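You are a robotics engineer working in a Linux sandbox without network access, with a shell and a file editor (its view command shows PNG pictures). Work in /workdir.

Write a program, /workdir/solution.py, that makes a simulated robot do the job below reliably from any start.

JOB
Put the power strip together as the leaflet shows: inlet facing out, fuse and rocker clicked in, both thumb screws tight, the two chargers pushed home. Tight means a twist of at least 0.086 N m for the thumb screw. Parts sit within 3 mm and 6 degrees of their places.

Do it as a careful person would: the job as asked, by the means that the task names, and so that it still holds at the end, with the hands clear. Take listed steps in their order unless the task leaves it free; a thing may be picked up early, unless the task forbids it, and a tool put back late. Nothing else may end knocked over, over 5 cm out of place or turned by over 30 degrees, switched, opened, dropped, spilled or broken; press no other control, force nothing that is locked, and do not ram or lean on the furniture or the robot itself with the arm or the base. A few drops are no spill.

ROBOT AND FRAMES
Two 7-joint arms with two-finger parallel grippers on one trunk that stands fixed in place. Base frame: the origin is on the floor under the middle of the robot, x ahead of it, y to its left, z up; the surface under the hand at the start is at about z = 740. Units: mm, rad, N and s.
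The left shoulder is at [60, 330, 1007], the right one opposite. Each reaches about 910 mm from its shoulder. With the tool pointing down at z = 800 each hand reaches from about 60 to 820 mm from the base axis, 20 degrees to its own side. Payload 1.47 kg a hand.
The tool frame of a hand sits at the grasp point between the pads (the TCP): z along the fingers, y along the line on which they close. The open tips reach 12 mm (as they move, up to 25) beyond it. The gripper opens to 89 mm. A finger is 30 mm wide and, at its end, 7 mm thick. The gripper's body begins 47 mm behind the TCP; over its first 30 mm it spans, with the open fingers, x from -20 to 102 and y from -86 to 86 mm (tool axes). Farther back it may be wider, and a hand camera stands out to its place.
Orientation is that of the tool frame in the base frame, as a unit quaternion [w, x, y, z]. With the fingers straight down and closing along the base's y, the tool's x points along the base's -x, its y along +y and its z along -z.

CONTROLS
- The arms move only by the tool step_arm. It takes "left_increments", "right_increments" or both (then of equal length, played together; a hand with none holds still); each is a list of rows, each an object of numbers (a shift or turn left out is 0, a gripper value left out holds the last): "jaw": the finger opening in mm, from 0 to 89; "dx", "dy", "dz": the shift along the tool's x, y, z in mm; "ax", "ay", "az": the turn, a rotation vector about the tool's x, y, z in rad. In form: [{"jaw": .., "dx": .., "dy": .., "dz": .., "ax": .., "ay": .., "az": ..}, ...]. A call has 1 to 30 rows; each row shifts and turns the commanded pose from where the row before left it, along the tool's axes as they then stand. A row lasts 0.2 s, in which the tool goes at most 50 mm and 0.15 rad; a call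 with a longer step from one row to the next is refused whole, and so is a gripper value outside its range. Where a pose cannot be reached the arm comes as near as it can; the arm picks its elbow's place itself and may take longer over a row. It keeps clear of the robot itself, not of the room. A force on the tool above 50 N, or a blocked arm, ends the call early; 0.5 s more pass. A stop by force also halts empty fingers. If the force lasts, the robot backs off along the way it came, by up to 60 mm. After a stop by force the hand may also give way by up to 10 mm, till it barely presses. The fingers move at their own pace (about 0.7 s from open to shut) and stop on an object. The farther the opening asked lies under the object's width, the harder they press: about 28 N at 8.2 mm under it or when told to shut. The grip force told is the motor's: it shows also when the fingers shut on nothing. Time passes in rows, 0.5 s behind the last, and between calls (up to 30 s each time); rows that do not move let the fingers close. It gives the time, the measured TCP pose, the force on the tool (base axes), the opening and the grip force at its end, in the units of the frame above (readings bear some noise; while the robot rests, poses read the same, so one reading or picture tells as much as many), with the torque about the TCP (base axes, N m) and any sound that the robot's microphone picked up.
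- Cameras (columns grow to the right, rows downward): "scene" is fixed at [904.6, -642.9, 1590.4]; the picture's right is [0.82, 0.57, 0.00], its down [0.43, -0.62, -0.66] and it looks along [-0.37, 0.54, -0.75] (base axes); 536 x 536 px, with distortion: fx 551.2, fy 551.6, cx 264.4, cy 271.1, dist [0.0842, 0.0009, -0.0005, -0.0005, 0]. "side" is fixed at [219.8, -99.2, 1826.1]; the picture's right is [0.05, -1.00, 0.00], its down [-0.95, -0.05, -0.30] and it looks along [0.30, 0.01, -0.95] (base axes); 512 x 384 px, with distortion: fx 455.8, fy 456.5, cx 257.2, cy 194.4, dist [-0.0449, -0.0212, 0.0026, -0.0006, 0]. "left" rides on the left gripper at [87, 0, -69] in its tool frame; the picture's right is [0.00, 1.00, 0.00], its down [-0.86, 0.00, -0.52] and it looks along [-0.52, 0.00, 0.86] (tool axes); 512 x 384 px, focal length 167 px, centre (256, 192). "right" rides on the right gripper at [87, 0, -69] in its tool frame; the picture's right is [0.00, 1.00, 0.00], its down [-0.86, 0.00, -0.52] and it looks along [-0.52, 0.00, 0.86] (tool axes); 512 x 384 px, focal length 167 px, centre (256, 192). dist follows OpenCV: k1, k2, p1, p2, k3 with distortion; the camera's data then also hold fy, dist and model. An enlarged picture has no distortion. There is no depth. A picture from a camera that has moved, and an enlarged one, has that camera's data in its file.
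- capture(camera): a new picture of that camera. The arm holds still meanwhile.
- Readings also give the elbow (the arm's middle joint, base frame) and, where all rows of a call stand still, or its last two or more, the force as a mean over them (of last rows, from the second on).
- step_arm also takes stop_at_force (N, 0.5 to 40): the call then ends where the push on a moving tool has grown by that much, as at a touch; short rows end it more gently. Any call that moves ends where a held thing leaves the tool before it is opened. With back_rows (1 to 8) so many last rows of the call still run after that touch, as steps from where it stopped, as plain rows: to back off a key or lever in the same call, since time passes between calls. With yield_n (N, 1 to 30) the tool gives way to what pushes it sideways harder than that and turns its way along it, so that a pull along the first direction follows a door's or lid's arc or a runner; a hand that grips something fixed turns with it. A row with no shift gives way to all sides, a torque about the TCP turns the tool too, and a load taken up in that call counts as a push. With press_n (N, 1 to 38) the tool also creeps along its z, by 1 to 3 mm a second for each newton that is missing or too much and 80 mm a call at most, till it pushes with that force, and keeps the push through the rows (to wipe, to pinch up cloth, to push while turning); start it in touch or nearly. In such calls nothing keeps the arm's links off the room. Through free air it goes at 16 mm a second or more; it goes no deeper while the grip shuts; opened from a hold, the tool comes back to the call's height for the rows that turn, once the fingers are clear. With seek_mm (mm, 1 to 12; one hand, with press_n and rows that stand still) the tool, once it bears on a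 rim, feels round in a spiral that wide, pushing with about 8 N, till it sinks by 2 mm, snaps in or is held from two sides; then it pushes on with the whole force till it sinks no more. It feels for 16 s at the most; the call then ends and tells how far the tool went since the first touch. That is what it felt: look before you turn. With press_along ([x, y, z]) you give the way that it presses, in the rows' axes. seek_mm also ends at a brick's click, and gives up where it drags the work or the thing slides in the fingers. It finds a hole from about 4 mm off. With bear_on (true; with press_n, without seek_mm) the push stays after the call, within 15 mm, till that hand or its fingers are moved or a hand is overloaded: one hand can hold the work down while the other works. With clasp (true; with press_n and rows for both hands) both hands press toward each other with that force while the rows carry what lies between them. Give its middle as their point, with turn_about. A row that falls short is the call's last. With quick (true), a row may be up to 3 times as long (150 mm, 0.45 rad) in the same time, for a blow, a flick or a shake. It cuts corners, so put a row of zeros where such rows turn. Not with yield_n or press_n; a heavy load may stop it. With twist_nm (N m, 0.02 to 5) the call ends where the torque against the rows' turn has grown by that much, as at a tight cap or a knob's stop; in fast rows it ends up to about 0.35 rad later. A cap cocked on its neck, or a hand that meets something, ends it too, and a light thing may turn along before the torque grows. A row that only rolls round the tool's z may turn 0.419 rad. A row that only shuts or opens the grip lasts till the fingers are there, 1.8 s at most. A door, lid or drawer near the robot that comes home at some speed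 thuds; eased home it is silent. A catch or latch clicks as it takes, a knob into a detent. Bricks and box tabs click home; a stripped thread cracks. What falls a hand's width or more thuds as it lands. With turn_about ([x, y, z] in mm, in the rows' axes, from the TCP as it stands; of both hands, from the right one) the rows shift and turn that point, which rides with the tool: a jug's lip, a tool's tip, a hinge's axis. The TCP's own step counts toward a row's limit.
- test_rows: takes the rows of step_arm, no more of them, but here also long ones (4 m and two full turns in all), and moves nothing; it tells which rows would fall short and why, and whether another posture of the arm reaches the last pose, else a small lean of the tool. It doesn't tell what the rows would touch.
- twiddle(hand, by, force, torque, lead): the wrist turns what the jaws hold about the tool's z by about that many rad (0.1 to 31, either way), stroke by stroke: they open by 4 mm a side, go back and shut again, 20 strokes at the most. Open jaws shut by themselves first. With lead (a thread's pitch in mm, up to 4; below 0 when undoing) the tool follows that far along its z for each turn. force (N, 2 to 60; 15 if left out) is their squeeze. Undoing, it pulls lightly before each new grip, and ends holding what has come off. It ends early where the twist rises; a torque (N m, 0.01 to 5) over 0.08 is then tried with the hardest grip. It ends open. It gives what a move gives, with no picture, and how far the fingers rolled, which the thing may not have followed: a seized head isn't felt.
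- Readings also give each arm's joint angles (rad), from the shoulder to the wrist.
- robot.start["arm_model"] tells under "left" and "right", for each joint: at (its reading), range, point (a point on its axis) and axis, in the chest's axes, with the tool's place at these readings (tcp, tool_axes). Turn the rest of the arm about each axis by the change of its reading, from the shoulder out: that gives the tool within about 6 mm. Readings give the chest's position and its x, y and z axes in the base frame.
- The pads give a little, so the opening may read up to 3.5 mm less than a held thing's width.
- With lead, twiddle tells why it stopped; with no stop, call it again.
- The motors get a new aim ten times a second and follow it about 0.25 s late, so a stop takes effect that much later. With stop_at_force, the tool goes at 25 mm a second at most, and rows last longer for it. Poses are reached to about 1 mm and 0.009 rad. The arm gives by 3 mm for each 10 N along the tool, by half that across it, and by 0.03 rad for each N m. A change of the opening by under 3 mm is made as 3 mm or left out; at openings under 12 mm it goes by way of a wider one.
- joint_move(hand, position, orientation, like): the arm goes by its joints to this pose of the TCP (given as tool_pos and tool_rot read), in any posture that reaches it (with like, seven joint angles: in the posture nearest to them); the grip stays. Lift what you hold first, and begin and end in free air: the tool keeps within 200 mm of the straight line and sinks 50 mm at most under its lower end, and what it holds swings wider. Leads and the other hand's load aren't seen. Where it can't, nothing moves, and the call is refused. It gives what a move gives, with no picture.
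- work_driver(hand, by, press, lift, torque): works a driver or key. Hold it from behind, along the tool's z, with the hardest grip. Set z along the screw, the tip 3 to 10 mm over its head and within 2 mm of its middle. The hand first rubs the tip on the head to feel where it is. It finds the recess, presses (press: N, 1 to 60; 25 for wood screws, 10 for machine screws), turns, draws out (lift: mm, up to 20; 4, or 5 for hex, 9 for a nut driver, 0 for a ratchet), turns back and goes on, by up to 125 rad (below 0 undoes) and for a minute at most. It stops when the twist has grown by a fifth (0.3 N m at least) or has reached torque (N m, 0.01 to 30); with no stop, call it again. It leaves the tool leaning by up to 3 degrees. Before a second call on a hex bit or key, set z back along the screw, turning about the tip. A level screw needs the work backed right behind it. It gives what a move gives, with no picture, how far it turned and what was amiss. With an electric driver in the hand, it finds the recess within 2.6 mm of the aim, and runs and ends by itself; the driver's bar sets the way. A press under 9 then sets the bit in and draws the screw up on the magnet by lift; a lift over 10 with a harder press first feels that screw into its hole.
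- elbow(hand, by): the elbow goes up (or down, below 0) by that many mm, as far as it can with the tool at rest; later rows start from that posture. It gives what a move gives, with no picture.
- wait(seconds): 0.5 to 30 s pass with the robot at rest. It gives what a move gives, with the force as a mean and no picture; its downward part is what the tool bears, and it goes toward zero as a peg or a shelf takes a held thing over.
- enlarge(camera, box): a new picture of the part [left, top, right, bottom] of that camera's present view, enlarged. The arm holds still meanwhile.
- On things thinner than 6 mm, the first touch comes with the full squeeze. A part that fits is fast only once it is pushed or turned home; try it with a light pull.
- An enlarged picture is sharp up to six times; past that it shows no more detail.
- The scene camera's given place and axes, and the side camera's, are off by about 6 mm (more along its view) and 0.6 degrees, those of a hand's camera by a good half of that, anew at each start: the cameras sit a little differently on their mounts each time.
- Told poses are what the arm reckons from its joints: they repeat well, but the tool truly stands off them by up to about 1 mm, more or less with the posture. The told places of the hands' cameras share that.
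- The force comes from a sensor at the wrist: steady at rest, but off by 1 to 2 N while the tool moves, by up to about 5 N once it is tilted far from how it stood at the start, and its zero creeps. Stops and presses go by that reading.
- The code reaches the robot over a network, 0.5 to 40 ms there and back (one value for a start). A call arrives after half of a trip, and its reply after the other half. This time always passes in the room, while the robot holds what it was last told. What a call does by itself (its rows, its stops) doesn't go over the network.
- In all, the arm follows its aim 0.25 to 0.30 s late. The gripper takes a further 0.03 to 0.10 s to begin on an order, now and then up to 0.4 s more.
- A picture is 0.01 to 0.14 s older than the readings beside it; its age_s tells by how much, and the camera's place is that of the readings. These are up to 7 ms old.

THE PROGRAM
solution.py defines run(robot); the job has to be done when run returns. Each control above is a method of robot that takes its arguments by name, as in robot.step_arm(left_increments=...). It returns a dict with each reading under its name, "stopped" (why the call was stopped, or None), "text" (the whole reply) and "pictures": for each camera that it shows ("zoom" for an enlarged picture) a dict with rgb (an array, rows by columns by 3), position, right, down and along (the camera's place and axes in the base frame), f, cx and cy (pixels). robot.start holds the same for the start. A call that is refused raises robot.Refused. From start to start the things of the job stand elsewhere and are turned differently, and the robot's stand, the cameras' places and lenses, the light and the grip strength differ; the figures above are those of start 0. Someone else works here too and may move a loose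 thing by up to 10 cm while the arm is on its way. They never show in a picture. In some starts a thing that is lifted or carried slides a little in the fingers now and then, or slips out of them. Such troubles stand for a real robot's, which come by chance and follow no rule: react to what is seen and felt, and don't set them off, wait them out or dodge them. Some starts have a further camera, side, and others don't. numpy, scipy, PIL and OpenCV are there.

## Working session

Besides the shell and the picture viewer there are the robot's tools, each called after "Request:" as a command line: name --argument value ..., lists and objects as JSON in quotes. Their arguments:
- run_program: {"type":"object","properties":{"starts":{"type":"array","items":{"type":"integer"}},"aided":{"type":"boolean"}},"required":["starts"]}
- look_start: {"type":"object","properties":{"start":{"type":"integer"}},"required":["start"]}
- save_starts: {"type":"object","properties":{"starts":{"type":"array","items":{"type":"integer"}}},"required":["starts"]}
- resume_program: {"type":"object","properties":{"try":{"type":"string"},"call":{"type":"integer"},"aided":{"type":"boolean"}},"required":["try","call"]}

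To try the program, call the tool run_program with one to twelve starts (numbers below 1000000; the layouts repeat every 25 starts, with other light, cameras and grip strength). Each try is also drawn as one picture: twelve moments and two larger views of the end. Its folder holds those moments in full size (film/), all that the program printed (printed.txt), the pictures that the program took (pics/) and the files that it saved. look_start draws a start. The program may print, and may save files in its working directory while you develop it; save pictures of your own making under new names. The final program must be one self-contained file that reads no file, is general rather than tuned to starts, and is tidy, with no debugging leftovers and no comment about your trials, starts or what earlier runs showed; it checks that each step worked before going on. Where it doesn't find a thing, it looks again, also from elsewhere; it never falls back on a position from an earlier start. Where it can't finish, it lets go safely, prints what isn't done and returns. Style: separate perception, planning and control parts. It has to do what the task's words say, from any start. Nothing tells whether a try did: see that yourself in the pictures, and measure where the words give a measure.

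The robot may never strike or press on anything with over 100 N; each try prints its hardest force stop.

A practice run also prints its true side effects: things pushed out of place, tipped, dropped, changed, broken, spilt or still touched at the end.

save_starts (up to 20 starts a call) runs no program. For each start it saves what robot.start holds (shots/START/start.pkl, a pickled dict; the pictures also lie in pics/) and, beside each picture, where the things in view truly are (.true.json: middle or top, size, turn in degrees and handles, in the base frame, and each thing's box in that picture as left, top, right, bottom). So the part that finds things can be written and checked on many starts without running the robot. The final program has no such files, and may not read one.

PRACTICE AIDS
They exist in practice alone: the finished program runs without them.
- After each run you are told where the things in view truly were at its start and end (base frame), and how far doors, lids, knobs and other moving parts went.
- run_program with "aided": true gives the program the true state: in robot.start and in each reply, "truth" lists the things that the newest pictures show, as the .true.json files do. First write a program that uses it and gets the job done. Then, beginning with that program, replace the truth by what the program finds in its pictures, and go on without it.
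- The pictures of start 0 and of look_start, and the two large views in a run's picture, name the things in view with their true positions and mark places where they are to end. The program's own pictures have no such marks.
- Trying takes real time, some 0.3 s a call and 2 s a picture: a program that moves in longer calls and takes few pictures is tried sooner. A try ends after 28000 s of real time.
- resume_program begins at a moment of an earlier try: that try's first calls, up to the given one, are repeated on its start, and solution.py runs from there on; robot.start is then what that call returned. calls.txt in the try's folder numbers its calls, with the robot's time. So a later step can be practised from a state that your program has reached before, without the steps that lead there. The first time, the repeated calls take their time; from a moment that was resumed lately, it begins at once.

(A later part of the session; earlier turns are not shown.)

Request:
run_program --starts '[3200,3301,3402,3503,3604,3705,3806,3907,4008,4109,4210,4311]'

```text
start 3200: the program ran to its end; ended at 1203 s after 673 calls; force stops 0; side effects: none; picture: runs/053_start3200/film.png
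truly, at the start (base frame, mm): copper earth bar middle [568.0, 260.0, 757.0], turned -77.0 degrees; brass contact rail middle [642.0, 316.0, 758.0], turned 81.0 degrees; brass contact rail middle [711.0, 143.0, 750.0], turned 90.0 degrees; mains inlet middle [462.0, -21.0, 752.0], turned -15.0 degrees; switch block middle [437.0, 102.0, 759.0], turned -133.0 degrees; socket cup middle [448.0, -328.0, 758.0], turned -173.0 degrees; socket cup middle [453.0, -236.0, 758.0], turned -161.0 degrees; socket cup middle [459.0, -522.0, 758.0], turned -75.0 degrees; socket cup middle [604.0, -400.0, 758.0], turned -47.0 degrees; strip cover middle [697.0, -137.0, 756.0], turned -86.0 degrees; cartridge fuse middle [426.0, -68.0, 743.0], turned -92.0 degrees; red rocker middle [482.0, -145.0, 748.0], turned -1.0 degrees; thumb screw middle [748.0, 146.0, 749.0], turned -166.0 degrees; thumb screw middle [431.0, -156.0, 749.0], turned 62.0 degrees; green charger middle [821.0, 206.0, 758.0], turned -108.0 degrees; yellow charger middle [467.0, 40.0, 758.0], turned -10.0 degrees
truly, at the end (base frame, mm): copper earth bar middle [585.0, -119.0, 762.0], turned 90.0 degrees; brass contact rail middle [575.0, -119.0, 763.0], turned 90.0 degrees; brass contact rail middle [594.0, -119.0, 763.0], turned 90.0 degrees; mains inlet middle [584.0, 64.0, 765.0], turned -90.0 degrees; switch block middle [584.0, -4.0, 772.0], turned 90.0 degrees; socket cup middle [584.0, -143.0, 771.0], turned 90.0 degrees; socket cup middle [584.0, -188.0, 771.0], turned 90.0 degrees; socket cup middle [584.0, -97.0, 771.0], turned 90.0 degrees; socket cup middle [584.0, -51.0, 771.0], turned 90.0 degrees; strip cover middle [584.0, -80.0, 775.0], turned -90.0 degrees; cartridge fuse middle [585.0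, 24.0, 766.0], turned 90.0 degrees; red rocker middle [584.0, -4.0, 793.0], turned -90.0 degrees; thumb screw middle [584.0, -225.0, 792.0], turned -179.0 degrees; thumb screw middle [584.0, 46.0, 792.0], turned 79.0 degrees; green charger middle [583.0, -51.0, 792.0], turned 90.0 degrees; yellow charger middle [583.0, -143.0, 792.0], turned -90.0 degrees
green charger: the part slipped from the fingers
The power strip is assembled.

start 3301: the program ran to its end; ended at 1326 s after 734 calls; force stops 0; side effects: none; picture: runs/053_start3301/film.png
truly, at the start (base frame, mm): copper earth bar middle [682.0, 200.0, 757.0], turned -84.0 degrees; brass contact rail middle [791.0, 61.0, 750.0], turned 3.0 degrees; brass contact rail middle [763.0, 190.0, 758.0], turned -90.0 degrees; mains inlet middle [558.0, 79.0, 752.0], turned 98.0 degrees; switch block middle [619.0, -157.0, 759.0], turned 83.0 degrees; socket cup middle [623.0, -449.0, 758.0], turned 104.0 degrees; socket cup middle [745.0, -458.0, 758.0], turned -77.0 degrees; socket cup middle [693.0, -546.0, 758.0], turned 160.0 degrees; socket cup middle [592.0, -525.0, 758.0], turned 27.0 degrees; strip cover middle [818.0, -175.0, 756.0], turned -104.0 degrees; cartridge fuse middle [581.0, -198.0, 743.0], turned -81.0 degrees; red rocker middle [557.0, -240.0, 748.0], turned -129.0 degrees; thumb screw middle [529.0, 191.0, 749.0], turned 64.0 degrees; thumb screw middle [620.0, -49.0, 749.0], turned -83.0 degrees; green charger middle [855.0, 166.0, 758.0], turned 53.0 degrees; yellow charger middle [607.0, 12.0, 758.0], turned -155.0 degrees
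truly, at the end (base frame, mm): copper earth bar middle [684.0, -168.0, 762.0], turned -90.0 degrees; brass contact rail middle [675.0, -168.0, 763.0], turned 90.0 degrees; brass contact rail middle [694.0, -168.0, 763.0], turned -90.0 degrees; mains inlet middle [684.0, 15.0, 765.0], turned -90.0 degrees; switch block middle [684.0, -53.0, 772.0], turned -90.0 degrees; socket cup middle [684.0, -99.0, 771.0], turned -90.0 degrees; socket cup middle [684.0, -237.0, 771.0], turned -90.0 degrees; socket cup middle [684.0, -145.0, 771.0], turned -90.0 degrees; socket cup middle [684.0, -192.0, 771.0], turned -90.0 degrees; strip cover middle [684.0, -129.0, 775.0], turned -90.0 degrees; cartridge fuse middle [685.0, -25.0, 766.0], turned 90.0 degrees; red rocker middle [684.0, -53.0, 793.0], turned 91.0 degrees; thumb screw middle [684.0, -3.0, 792.0], turned -164.0 degrees; thumb screw middle [685.0, -274.0, 792.0], turned -149.0 degrees; green charger middle [683.0, -99.0, 791.0], turned -90.0 degrees; yellow charger middle [683.0, -192.0, 792.0], turned -90.0 degrees
socket cup: the part slipped from the fingers
thumb screw: the fingers shut to 0.0 mm, not on the thumb screw
The power strip is assembled.

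start 3402: the program ran to its end; ended at 1199 s after 643 calls; force stops 0; side effects: none; picture: runs/053_start3402/film.png
truly, at the start (base frame, mm): copper earth bar middle [649.0, 364.0, 757.0], turned -85.0 degrees; brass contact rail middle [731.0, 284.0, 758.0], turned 87.0 degrees; brass contact rail middle [815.0, 278.0, 750.0], turned -94.0 degrees; mains inlet middle [566.0, 45.0, 752.0], turned -97.0 degrees; switch block middle [506.0, 52.0, 759.0], turned -120.0 degrees; socket cup middle [692.0, -345.0, 758.0], turned -16.0 degrees; socket cup middle [736.0, -264.0, 758.0], turned 106.0 degrees; socket cup middle [564.0, -207.0, 758.0], turned -179.0 degrees; socket cup middle [602.0, -382.0, 758.0], turned 27.0 degrees; strip cover middle [751.0, -23.0, 756.0], turned 93.0 degrees; cartridge fuse middle [493.0, -93.0, 743.0], turned -104.0 degrees; red rocker middle [548.0, -290.0, 748.0], turned -69.0 degrees; thumb screw middle [742.0, 168.0, 749.0], turned 39.0 degrees; thumb screw middle [626.0, 469.0, 749.0], turned 62.0 degrees; green charger middle [486.0, 164.0, 758.0], turned 164.0 degrees; yellow charger middle [477.0, 274.0, 758.0], turned 82.0 degrees
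truly, at the end (base frame, mm): copper earth bar middle [635.0, -69.0, 762.0], turned 90.0 degrees; brass contact rail middle [645.0, -69.0, 763.0], turned 90.0 degrees; brass contact rail middle [626.0, -69.0, 763.0], turned -90.0 degrees; mains inlet middle [635.0, 115.0, 765.0], turned -90.0 degrees; switch block middle [635.0, 46.0, 772.0], turned 90.0 degrees; socket cup middle [635.0, 0.0, 771.0], turned 90.0 degrees; socket cup middle [635.0, -46.0, 771.0], turned -90.0 degrees; socket cup middle [635.0, -138.0, 771.0], turned 90.0 degrees; socket cup middle [635.0, -92.0, 771.0], turned -90.0 degrees; strip cover middle [635.0, -30.0, 775.0], turned -90.0 degrees; cartridge fuse middle [636.0, 74.0, 766.0], turned 90.0 degrees; red rocker middle [635.0, 46.0, 793.0], turned 89.0 degrees; thumb screw middle [635.0, -175.0, 792.0], turned -175.0 degrees; thumb screw middle [635.0, 96.0, 792.0], turned 163.0 degrees; green charger middle [635.0, 0.0, 791.0], turned 90.0 degrees; yellow charger middle [634.0, -92.0, 791.0], turned 90.0 degrees
The power strip is assembled.

start 3503: the program ran to its end; ended at 1173 s after 661 calls; force stops 0; side effects: none; picture: runs/053_start3503/film.png
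truly, at the start (base frame, mm): copper earth bar middle [272.0, 53.0, 749.0], turned 86.0 degrees; brass contact rail middle [448.0, 229.0, 758.0], turned -92.0 degrees; brass contact rail middle [554.0, 136.0, 750.0], turned -115.0 degrees; mains inlet middle [311.0, -246.0, 752.0], turned -17.0 degrees; switch block middle [331.0, 50.0, 759.0], turned 26.0 degrees; socket cup middle [510.0, -372.0, 758.0], turned -47.0 degrees; socket cup middle [461.0, -297.0, 758.0], turned -99.0 degrees; socket cup middle [299.0, -387.0, 758.0], turned 50.0 degrees; socket cup middle [622.0, -357.0, 758.0], turned 38.0 degrees; strip cover middle [548.0, -140.0, 756.0], turned -85.0 degrees; cartridge fuse middle [350.0, -171.0, 743.0], turned -69.0 degrees; red rocker middle [283.0, -127.0, 748.0], turned 44.0 degrees; thumb screw middle [393.0, 360.0, 749.0], turned -56.0 degrees; thumb screw middle [277.0, 246.0, 749.0], turned -17.0 degrees; green charger middle [300.0, 348.0, 758.0], turned -134.0 degrees; yellow charger middle [675.0, 314.0, 758.0], turned 89.0 degrees
truly, at the end (base frame, mm): copper earth bar middle [435.0, -118.0, 762.0], turned -90.0 degrees; brass contact rail middle [425.0, -118.0, 763.0], turned 90.0 degrees; brass contact rail middle [445.0, -119.0, 763.0], turned 90.0 degrees; mains inlet middle [436.0, 65.0, 765.0], turned -90.0 degrees; switch block middle [435.0, -4.0, 772.0], turned -90.0 degrees; socket cup middle [435.0, -49.0, 771.0], turned 90.0 degrees; socket cup middle [435.0, -95.0, 771.0], turned 90.0 degrees; socket cup middle [435.0, -188.0, 771.0], turned 90.0 degrees; socket cup middle [434.0, -141.0, 771.0], turned -90.0 degrees; strip cover middle [435.0, -79.0, 775.0], turned -90.0 degrees; cartridge fuse middle [436.0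, 24.0, 766.0], turned 90.0 degrees; red rocker middle [435.0, -4.0, 793.0], turned -90.0 degrees; thumb screw middle [435.0, 46.0, 792.0], turned 65.0 degrees; thumb screw middle [435.0, -225.0, 792.0], turned 152.0 degrees; green charger middle [435.0, -49.0, 792.0], turned 90.0 degrees; yellow charger middle [435.0, -141.0, 792.0], turned 90.0 degrees
The power strip is assembled.

start 3604: the program ran to its end; ended at 1360 s after 745 calls; force stops 0; side effects: none; picture: runs/053_start3604/film.png
truly, at the start (base frame, mm): copper earth bar middle [894.0, 163.0, 749.0], turned 159.0 degrees; brass contact rail middle [630.0, 213.0, 758.0], turned 95.0 degrees; brass contact rail middle [692.0, 90.0, 758.0], turned -6.0 degrees; mains inlet middle [561.0, -167.0, 752.0], turned -9.0 degrees; switch block middle [454.0, -186.0, 759.0], turned 14.0 degrees; socket cup middle [526.0, -375.0, 758.0], turned 63.0 degrees; socket cup middle [662.0, -484.0, 758.0], turned 64.0 degrees; socket cup middle [641.0, -344.0, 758.0], turned -117.0 degrees; socket cup middle [610.0, -600.0, 758.0], turned -74.0 degrees; strip cover middle [776.0, -236.0, 756.0], turned -89.0 degrees; cartridge fuse middle [504.0, -78.0, 743.0], turned -69.0 degrees; red rocker middle [508.0, -294.0, 748.0], turned 130.0 degrees; thumb screw middle [725.0, 69.0, 749.0], turned -169.0 degrees; thumb screw middle [453.0, 81.0, 749.0], turned -66.0 degrees; green charger middle [497.0, 151.0, 758.0], turned 8.0 degrees; yellow charger middle [515.0, 3.0, 758.0], turned 54.0 degrees
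truly, at the end (base frame, mm): copper earth bar middle [635.0, -169.0, 762.0], turned 90.0 degrees; brass contact rail middle [625.0, -169.0, 763.0], turned 90.0 degrees; brass contact rail middle [644.0, -169.0, 763.0], turned -90.0 degrees; mains inlet middle [634.0, 14.0, 765.0], turned -90.0 degrees; switch block middle [634.0, -54.0, 772.0], turned -90.0 degrees; socket cup middle [634.0, -192.0, 771.0], turned -90.0 degrees; socket cup middle [634.0, -146.0, 771.0], turned -90.0 degrees; socket cup middle [635.0, -239.0, 771.0], turned 90.0 degrees; socket cup middle [634.0, -100.0, 771.0], turned 90.0 degrees; strip cover middle [634.0, -130.0, 775.0], turned -90.0 degrees; cartridge fuse middle [635.0, -26.0, 766.0], turned 90.0 degrees; red rocker middle [634.0, -54.0, 793.0], turned 90.0 degrees; thumb screw middle [635.0, -275.0, 792.0], turned 136.0 degrees; thumb screw middle [634.0, -4.0, 792.0], turned 169.0 degrees; green charger middle [633.0, -100.0, 792.0], turned 90.0 degrees; yellow charger middle [633.0, -192.0, 792.0], turned -90.0 degrees
rail: the part slipped from the fingers
rail: the part slipped from the fingers
The power strip is assembled.

start 3705: the program ran to its end; ended at 1262 s after 676 calls; force stops 0; side effects: none; picture: runs/053_start3705/film.png
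truly, at the start (base frame, mm): copper earth bar middle [625.0, 190.0, 757.0], turned -90.0 degrees; brass contact rail middle [688.0, 190.0, 758.0], turned -87.0 degrees; brass contact rail middle [837.0, 109.0, 750.0], turned -123.0 degrees; mains inlet middle [452.0, -75.0, 752.0], turned 25.0 degrees; switch block middle [620.0, -328.0, 759.0], turned -161.0 degrees; socket cup middle [724.0, -390.0, 758.0], turned 175.0 degrees; socket cup middle [568.0, -574.0, 758.0], turned 52.0 degrees; socket cup middle [526.0, -219.0, 758.0], turned -14.0 degrees; socket cup middle [621.0, -449.0, 758.0], turned 111.0 degrees; strip cover middle [727.0, -153.0, 756.0], turned -95.0 degrees; cartridge fuse middle [501.0, -44.0, 743.0], turned -90.0 degrees; red rocker middle [565.0, -360.0, 748.0], turned -180.0 degrees; thumb screw middle [825.0, -51.0, 749.0], turned -88.0 degrees; thumb screw middle [516.0, -83.0, 749.0], turned -150.0 degrees; green charger middle [463.0, 27.0, 758.0], turned -74.0 degrees; yellow charger middle [479.0, 252.0, 758.0], turned 102.0 degrees
truly, at the end (base frame, mm): copper earth bar middle [634.0, -168.0, 762.0], turned -90.0 degrees; brass contact rail middle [644.0, -168.0, 763.0], turned -90.0 degrees; brass contact rail middle [625.0, -168.0, 763.0], turned -90.0 degrees; mains inlet middle [634.0, 16.0, 765.0], turned -90.0 degrees; switch block middle [634.0, -53.0, 772.0], turned 90.0 degrees; socket cup middle [634.0, -191.0, 771.0], turned -90.0 degrees; socket cup middle [634.0, -237.0, 771.0], turned -90.0 degrees; socket cup middle [634.0, -99.0, 771.0], turned 90.0 degrees; socket cup middle [634.0, -145.0, 771.0], turned -90.0 degrees; strip cover middle [634.0, -129.0, 775.0], turned -90.0 degrees; cartridge fuse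 middle [635.0, -25.0, 766.0], turned -90.0 degrees; red rocker middle [634.0, -53.0, 793.0], turned 91.0 degrees; thumb screw middle [635.0, -274.0, 792.0], turned -78.0 degrees; thumb screw middle [634.0, -3.0, 792.0], turned -130.0 degrees; green charger middle [634.0, -99.0, 792.0], turned -90.0 degrees; yellow charger middle [633.0, -191.0, 792.0], turned 90.0 degrees
The power strip is assembled.

start 3806: the program ran to its end; ended at 1229 s after 687 calls; force stops 0; side effects: none; picture: runs/053_start3806/film.png
truly, at the start (base frame, mm): copper earth bar middle [525.0, 240.0, 757.0], turned -90.0 degrees; brass contact rail middle [563.0, 244.0, 758.0], turned -95.0 degrees; brass contact rail middle [699.0, 191.0, 755.0], turned -171.0 degrees; mains inlet middle [469.0, -119.0, 752.0], turned 134.0 degrees; switch block middle [700.0, 137.0, 759.0], turned -4.0 degrees; socket cup middle [493.0, -312.0, 758.0], turned 97.0 degrees; socket cup middle [445.0, -390.0, 758.0], turned -106.0 degrees; socket cup middle [569.0, -352.0, 758.0], turned -68.0 degrees; socket cup middle [697.0, -334.0, 758.0], turned -161.0 degrees; strip cover middle [676.0, -95.0, 756.0], turned -85.0 degrees; cartridge fuse middle [439.0, 16.0, 743.0], turned -66.0 degrees; red rocker middle [372.0, -190.0, 748.0], turned 75.0 degrees; thumb screw middle [638.0, -101.0, 749.0], turned -174.0 degrees; thumb screw middle [415.0, 254.0, 749.0], turned -23.0 degrees; green charger middle [622.0, 121.0, 758.0], turned -84.0 degrees; yellow charger middle [454.0, 79.0, 758.0], turned -146.0 degrees
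truly, at the end (base frame, mm): copper earth bar middle [535.0, -119.0, 762.0], turned 90.0 degrees; brass contact rail middle [544.0, -119.0, 763.0], turned 90.0 degrees; brass contact rail middle [526.0, -119.0, 763.0], turned 90.0 degrees; mains inlet middle [536.0, 64.0, 765.0], turned -90.0 degrees; switch block middle [535.0, -4.0, 772.0], turned 90.0 degrees; socket cup middle [535.0, -97.0, 771.0], turned -90.0 degrees; socket cup middle [535.0, -142.0, 771.0], turned 90.0 degrees; socket cup middle [536.0, -50.0, 771.0], turned 90.0 degrees; socket cup middle [535.0, -188.0, 771.0], turned 90.0 degrees; strip cover middle [535.0, -80.0, 775.0], turned -90.0 degrees; cartridge fuse middle [536.0, 24.0, 766.0], turned -90.0 degrees; red rocker middle [535.0, -4.0, 793.0], turned -90.0 degrees; thumb screw middle [535.0, -225.0, 792.0], turned 151.0 degrees; thumb screw middle [535.0, 46.0, 792.0], turned 173.0 degrees; green charger middle [535.0, -50.0, 792.0], turned -90.0 degrees; yellow charger middle [535.0, -143.0, 792.0], turned -90.0 degrees
The power strip is assembled.

start 3907: the program ran to its end; ended at 1188 s after 674 calls; force stops 0; side effects: none; picture: runs/053_start3907/film.png
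truly, at the start (base frame, mm): copper earth bar middle [722.0, 455.0, 757.0], turned 117.0 degrees; brass contact rail middle [861.0, 234.0, 750.0], turned 94.0 degrees; brass contact rail middle [763.0, 255.0, 758.0], turned -89.0 degrees; mains inlet middle [619.0, 119.0, 752.0], turned 63.0 degrees; switch block middle [527.0, 144.0, 759.0], turned -53.0 degrees; socket cup middle [766.0, -197.0, 758.0], turned -92.0 degrees; socket cup middle [601.0, -91.0, 758.0], turned -177.0 degrees; socket cup middle [608.0, -160.0, 758.0], turned 88.0 degrees; socket cup middle [801.0, -346.0, 758.0], turned 2.0 degrees; strip cover middle [838.0, -48.0, 756.0], turned -88.0 degrees; cartridge fuse middle [548.0, 88.0, 743.0], turned -68.0 degrees; red rocker middle [548.0, -251.0, 748.0], turned 179.0 degrees; thumb screw middle [699.0, 330.0, 757.0], turned -104.0 degrees; thumb screw middle [549.0, 463.0, 749.0], turned -108.0 degrees; green charger middle [532.0, 350.0, 758.0], turned -112.0 degrees; yellow charger middle [573.0, 218.0, 758.0], turned -34.0 degrees
truly, at the end (base frame, mm): copper earth bar middle [684.0, -19.0, 762.0], turned 90.0 degrees; brass contact rail middle [675.0, -19.0, 763.0], turned 90.0 degrees; brass contact rail middle [694.0, -19.0, 763.0], turned -90.0 degrees; mains inlet middle [684.0, 164.0, 765.0], turned -90.0 degrees; switch block middle [684.0, 96.0, 772.0], turned 90.0 degrees; socket cup middle [684.0, -89.0, 771.0], turned -90.0 degrees; socket cup middle [684.0, 50.0, 771.0], turned 90.0 degrees; socket cup middle [684.0, 3.0, 771.0], turned 90.0 degrees; socket cup middle [684.0, -43.0, 771.0], turned 90.0 degrees; strip cover middle [684.0, 20.0, 775.0], turned -90.0 degrees; cartridge fuse middle [685.0, 124.0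, 766.0], turned -90.0 degrees; red rocker middle [684.0, 96.0, 793.0], turned -90.0 degrees; thumb screw middle [684.0, -125.0, 792.0], turned -165.0 degrees; thumb screw middle [684.0, 146.0, 792.0], turned -164.0 degrees; green charger middle [683.0, 50.0, 792.0], turned 90.0 degrees; yellow charger middle [683.0, -43.0, 792.0], turned -90.0 degrees
The power strip is assembled.

start 4008: the program ran to its end; ended at 1265 s after 694 calls; force stops 0; side effects: none; picture: runs/053_start4008/film.png
truly, at the start (base frame, mm): copper earth bar middle [711.0, 158.0, 754.0], turned 152.0 degrees; brass contact rail middle [505.0, 23.0, 750.0], turned -2.0 degrees; brass contact rail middle [462.0, 321.0, 750.0], turned -152.0 degrees; mains inlet middle [388.0, 67.0, 752.0], turned 96.0 degrees; switch block middle [393.0, -266.0, 759.0], turned -149.0 degrees; socket cup middle [713.0, -528.0, 758.0], turned -45.0 degrees; socket cup middle [432.0, -578.0, 758.0], turned -135.0 degrees; socket cup middle [511.0, -464.0, 758.0], turned -125.0 degrees; socket cup middle [595.0, -418.0, 758.0], turned 101.0 degrees; strip cover middle [635.0, -177.0, 756.0], turned -97.0 degrees; cartridge fuse middle [374.0, -171.0, 743.0], turned -105.0 degrees; red rocker middle [471.0, -193.0, 748.0], turned 90.0 degrees; thumb screw middle [717.0, -132.0, 749.0], turned 148.0 degrees; thumb screw middle [506.0, 189.0, 757.0], turned 135.0 degrees; green charger middle [426.0, -56.0, 758.0], turned -31.0 degrees; yellow charger middle [679.0, 38.0, 758.0], turned -61.0 degrees
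truly, at the end (base frame, mm): copper earth bar middle [534.0, -218.0, 762.0], turned 90.0 degrees; brass contact rail middle [544.0, -218.0, 763.0], turned -90.0 degrees; brass contact rail middle [525.0, -218.0, 763.0], turned -90.0 degrees; mains inlet middle [534.0, -35.0, 765.0], turned -90.0 degrees; switch block middle [534.0, -103.0, 772.0], turned 90.0 degrees; socket cup middle [534.0, -287.0, 771.0], turned 90.0 degrees; socket cup middle [534.0, -195.0, 771.0], turned 90.0 degrees; socket cup middle [534.0, -242.0, 771.0], turned 90.0 degrees; socket cup middle [534.0, -149.0, 771.0], turned -90.0 degrees; strip cover middle [534.0, -179.0, 775.0], turned -90.0 degrees; cartridge fuse middle [535.0, -75.0, 766.0], turned -90.0 degrees; red rocker middle [534.0, -103.0, 793.0], turned 90.0 degrees; thumb screw middle [535.0, -324.0, 792.0], turned -79.0 degrees; thumb screw middle [534.0, -53.0, 792.0], turned 61.0 degrees; green charger middle [534.0, -149.0, 791.0], turned -90.0 degrees; yellow charger middle [534.0, -242.0, 792.0], turned -90.0 degrees
The power strip is assembled.

start 4109: the program ran to its end; ended at 1423 s after 796 calls; force stops 0; side effects: none; picture: runs/053_start4109/film.png
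truly, at the start (base frame, mm): copper earth bar middle [675.0, 290.0, 757.0], turned -90.0 degrees; brass contact rail middle [771.0, 438.0, 750.0], turned 165.0 degrees; brass contact rail middle [812.0, 344.0, 756.0], turned 18.0 degrees; mains inlet middle [534.0, 288.0, 752.0], turned 95.0 degrees; switch block middle [602.0, 46.0, 759.0], turned -79.0 degrees; socket cup middle [521.0, -289.0, 758.0], turned 99.0 degrees; socket cup middle [672.0, -276.0, 758.0], turned 120.0 degrees; socket cup middle [525.0, -80.0, 758.0], turned -146.0 degrees; socket cup middle [682.0, -380.0, 758.0], turned -112.0 degrees; strip cover middle [810.0, -28.0, 756.0], turned -87.0 degrees; cartridge fuse middle [581.0, 6.0, 743.0], turned -115.0 degrees; red rocker middle [573.0, 151.0, 748.0], turned 157.0 degrees; thumb screw middle [763.0, 232.0, 757.0], turned -56.0 degrees; thumb screw middle [822.0, 165.0, 749.0], turned 74.0 degrees; green charger middle [514.0, 107.0, 758.0], turned -112.0 degrees; yellow charger middle [559.0, 213.0, 758.0], turned -100.0 degrees
truly, at the end (base frame, mm): copper earth bar middle [685.0, -68.0, 762.0], turned -90.0 degrees; brass contact rail middle [694.0, -69.0, 763.0], turned 90.0 degrees; brass contact rail middle [675.0, -69.0, 763.0], turned 90.0 degrees; mains inlet middle [684.0, 115.0, 765.0], turned -90.0 degrees; switch block middle [684.0, 47.0, 772.0], turned 90.0 degrees; socket cup middle [684.0, -46.0, 771.0], turned -90.0 degrees; socket cup middle [684.0, 1.0, 771.0], turned 90.0 degrees; socket cup middle [684.0, -138.0, 771.0], turned -90.0 degrees; socket cup middle [684.0, -91.0, 771.0], turned 90.0 degrees; strip cover middle [684.0, -30.0, 775.0], turned -90.0 degrees; cartridge fuse middle [685.0, 74.0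, 766.0], turned 90.0 degrees; red rocker middle [684.0, 47.0, 793.0], turned 91.0 degrees; thumb screw middle [684.0, 96.0, 792.0], turned 39.0 degrees; thumb screw middle [684.0, -175.0, 792.0], turned 152.0 degrees; green charger middle [683.0, 1.0, 792.0], turned 90.0 degrees; yellow charger middle [683.0, -92.0, 792.0], turned -90.0 degrees
thumb screw: the fingers shut to 0.0 mm, not on the thumb screw
thumb screw: the part slipped from the fingers
yellow charger: the part slipped from the fingers
yellow charger: the part slipped from the fingers
The power strip is assembled.

start 4210: the program ran to its end; ended at 1386 s after 746 calls; force stops 0; side effects: none; picture: runs/053_start4210/film.png
truly, at the start (base frame, mm): copper earth bar middle [511.0, 329.0, 757.0], turned -89.0 degrees; brass contact rail middle [731.0, 344.0, 750.0], turned -23.0 degrees; brass contact rail middle [613.0, 340.0, 758.0], turned -90.0 degrees; mains inlet middle [362.0, 18.0, 752.0], turned -17.0 degrees; switch block middle [462.0, 97.0, 759.0], turned -142.0 degrees; socket cup middle [516.0, -187.0, 758.0], turned 74.0 degrees; socket cup middle [415.0, -315.0, 758.0], turned -133.0 degrees; socket cup middle [710.0, -99.0, 758.0], turned -169.0 degrees; socket cup middle [495.0, -403.0, 758.0], turned 40.0 degrees; strip cover middle [624.0, -45.0, 756.0], turned 87.0 degrees; cartridge fuse middle [407.0, 92.0, 743.0], turned -74.0 degrees; red rocker middle [377.0, -124.0, 748.0], turned -50.0 degrees; thumb screw middle [461.0, 0.0, 749.0], turned -110.0 degrees; thumb screw middle [436.0, 200.0, 749.0], turned 69.0 degrees; green charger middle [357.0, 284.0, 758.0], turned 180.0 degrees; yellow charger middle [703.0, 172.0, 758.0], turned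 -113.0 degrees
truly, at the end (base frame, mm): copper earth bar middle [535.0, -18.0, 762.0], turned 90.0 degrees; brass contact rail middle [525.0, -18.0, 763.0], turned 90.0 degrees; brass contact rail middle [544.0, -18.0, 763.0], turned -90.0 degrees; mains inlet middle [535.0, 165.0, 765.0], turned -90.0 degrees; switch block middle [535.0, 97.0, 772.0], turned 90.0 degrees; socket cup middle [534.0, 50.0, 771.0], turned -90.0 degrees; socket cup middle [534.0, -42.0, 771.0], turned 90.0 degrees; socket cup middle [535.0, -87.0, 771.0], turned 90.0 degrees; socket cup middle [534.0, 5.0, 771.0], turned -90.0 degrees; strip cover middle [535.0, 20.0, 775.0], turned -90.0 degrees; cartridge fuse middle [535.0, 124.0, 766.0], turned 90.0 degrees; red rocker middle [535.0, 97.0, 793.0], turned 90.0 degrees; thumb screw middle [535.0, -125.0, 792.0], turned -65.0 degrees; thumb screw middle [535.0, 146.0, 792.0], turned 57.0 degrees; green charger middle [534.0, 50.0, 792.0], turned -90.0 degrees; yellow charger middle [534.0, -42.0, 792.0], turned -90.0 degrees
earth bar: the part slipped from the fingers
inlet: the part slipped from the fingers
rocker: a part isn't where it was
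The power strip is assembled.

start 4311: the program ran to its end; ended at 1327 s after 736 calls; force stops 0; side effects: none; picture: runs/053_start4311/film.png
truly, at the start (base frame, mm): copper earth bar middle [605.0, 274.0, 757.0], turned 78.0 degrees; brass contact rail middle [745.0, 226.0, 750.0], turned 91.0 degrees; brass contact rail middle [663.0, 190.0, 758.0], turned -90.0 degrees; mains inlet middle [462.0, 62.0, 752.0], turned -173.0 degrees; switch block middle [430.0, -308.0, 759.0], turned -48.0 degrees; socket cup middle [469.0, -217.0, 758.0], turned 111.0 degrees; socket cup middle [711.0, -389.0, 758.0], turned 55.0 degrees; socket cup middle [521.0, -418.0, 758.0], turned 28.0 degrees; socket cup middle [447.0, -476.0, 758.0], turned -157.0 degrees; strip cover middle [683.0, -145.0, 756.0], turned -96.0 degrees; cartridge fuse middle [461.0, -71.0, 743.0], turned -97.0 degrees; red rocker middle [503.0, -4.0, 748.0], turned -144.0 degrees; thumb screw middle [552.0, 331.0, 749.0], turned 160.0 degrees; thumb screw middle [567.0, 62.0, 752.0], turned -162.0 degrees; green charger middle [438.0, 182.0, 758.0], turned 107.0 degrees; yellow charger middle [431.0, 120.0, 758.0], turned 177.0 degrees
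truly, at the end (base frame, mm): copper earth bar middle [585.0, -169.0, 762.0], turned 90.0 degrees; brass contact rail middle [594.0, -168.0, 763.0], turned 90.0 degrees; brass contact rail middle [575.0, -168.0, 763.0], turned -90.0 degrees; mains inlet middle [584.0, 15.0, 765.0], turned -90.0 degrees; switch block middle [584.0, -53.0, 772.0], turned 90.0 degrees; socket cup middle [584.0, -99.0, 771.0], turned 90.0 degrees; socket cup middle [584.0, -145.0, 771.0], turned -90.0 degrees; socket cup middle [584.0, -237.0, 771.0], turned -90.0 degrees; socket cup middle [584.0, -191.0, 771.0], turned 90.0 degrees; strip cover middle [584.0, -129.0, 775.0], turned -90.0 degrees; cartridge fuse middle [585.0, -25.0, 766.0], turned -90.0 degrees; red rocker middle [584.0, -53.0, 793.0], turned -91.0 degrees; thumb screw middle [584.0, -3.0, 792.0], turned 77.0 degrees; thumb screw middle [585.0, -274.0, 792.0], turned 107.0 degrees; green charger middle [583.0, -99.0, 792.0], turned 90.0 degrees; yellow charger middle [583.0, -191.0, 792.0], turned 90.0 degrees
fuse: the fingers shut to 0.0 mm, not on the fuse
The power strip is assembled.
```

View /workdir/runs/053_start4109/film.png

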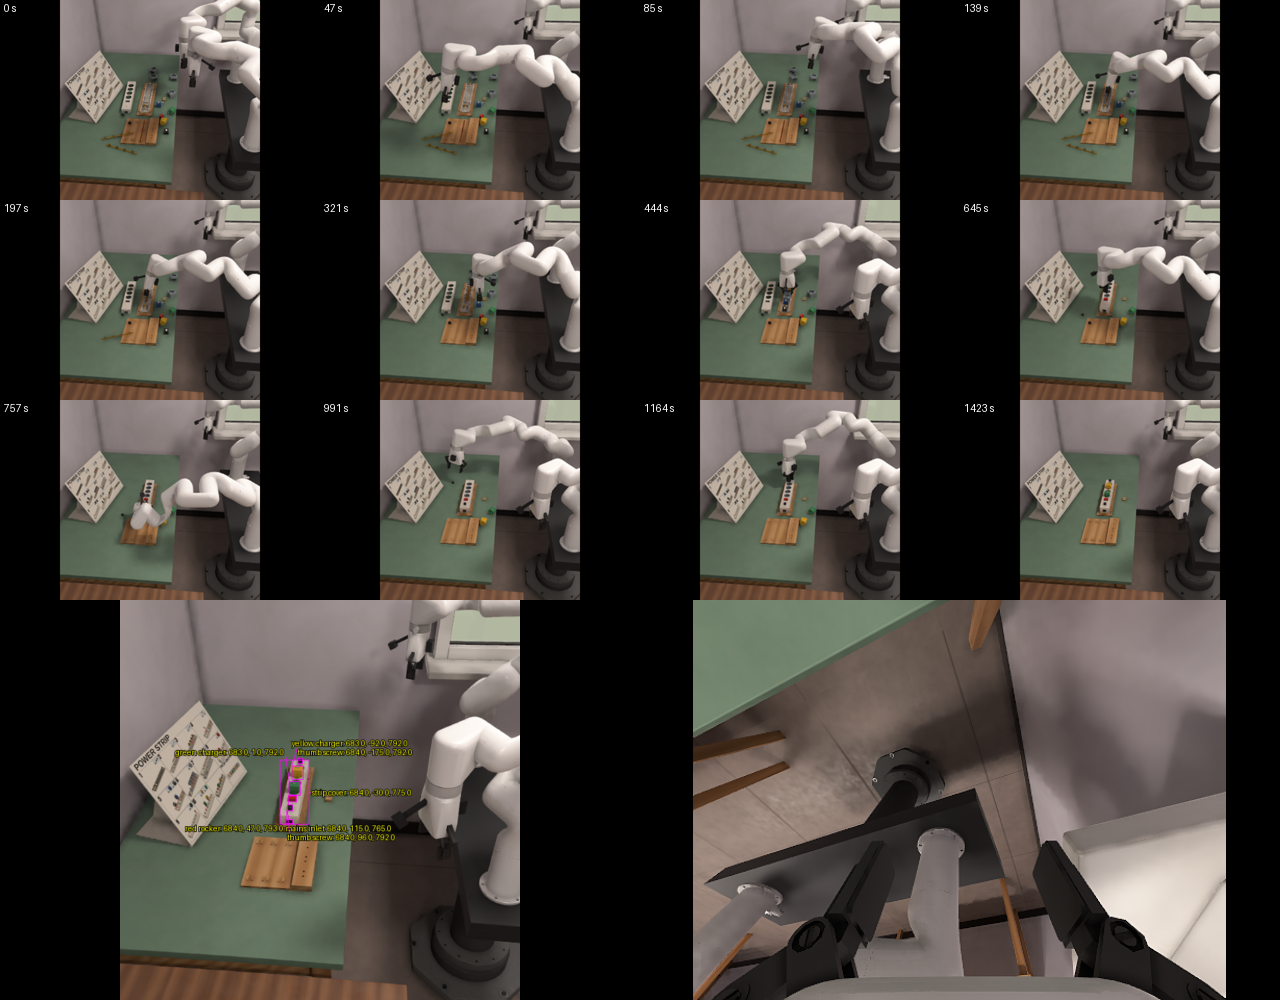

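```bash
cd /workdir; ls runs/053_start4109; grep -i twiddle runs/053_start4109/calls.txt | cut -c1-250; sed -n 106,137p src/90_job.py; grep -n "def screw\|def twiddle\|twiddle" src/*.py
```

```text
calls.txt
film
film.png
pics
printed.txt
solution.py
549 832.0 s twiddle
553 892.4 s twiddle
557 928.4 s twiddle
647 1102.2 s twiddle
651 1163.6 s twiddle
655 1198.5 s twiddle
    def click_in(self, thing, seat):
        self.inspect(thing, seat, Misfit.entered)
        if seat.finish == "clip":
            self.centre(thing, seat)
        thing.attempts += 1
        push = self.plug_in if seat.finish == "plug" and thing.attempts == 1 else self.push_on
        down = push(thing, seat)
        if not (self.clicked() or (down and thing.attempts == MOST_ATTEMPTS)):
            raise Trouble(f"the {seat.kind.name} didn't click")

    def tighten(self, thing, seat):
        """Turns a screw down by its head till it is tight. One that binds before it is down is backed off first."""
        self.inspect(thing, seat, Misfit.entered)
        on_seat, arm, tight = self.reach_over(thing, seat, 3, 18, 0), self.arm, False
        for _ in range(8):
            misfit = inspect_seat(self.scene, arm.camera, thing, seat)
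            if tight and not (misfit and misfit.high > 2):
                return self.leave()
            if tight:
                arm.twiddle(-7, -SCREW_PITCH, 2 * SCREW_TORQUE)
            elif misfit and misfit.entered():
                arm.set_jaw(min(arm.opening, 34))
                place = thing.position + (on_seat[2, 3] - min(misfit.high, 0)) * Z
                arm.move_warily(frame(arm.aim[:3, :3], place))
            else:
                raise Trouble("the thumb screw isn't seen to stand in its hole")
            tight = arm.twiddle(16, SCREW_PITCH, SCREW_TORQUE)
        thing.attempts += 1
        raise Trouble("the thumb screw doesn't come tight")

    def clicked(self):
        return any(arm.heard_click for arm in self.arms.values())
src/70_arm.py:120:    def twiddle(self, angle, lead, torque):
src/70_arm.py:122:        reply = self._call(self.robot.twiddle, hand=self.hand, by=angle, force=15, torque=torque, lead=lead)
src/90_job.py:125:                arm.twiddle(-7, -SCREW_PITCH, 2 * SCREW_TORQUE)
src/90_job.py:132:            tight = arm.twiddle(16, SCREW_PITCH, SCREW_TORQUE)
```

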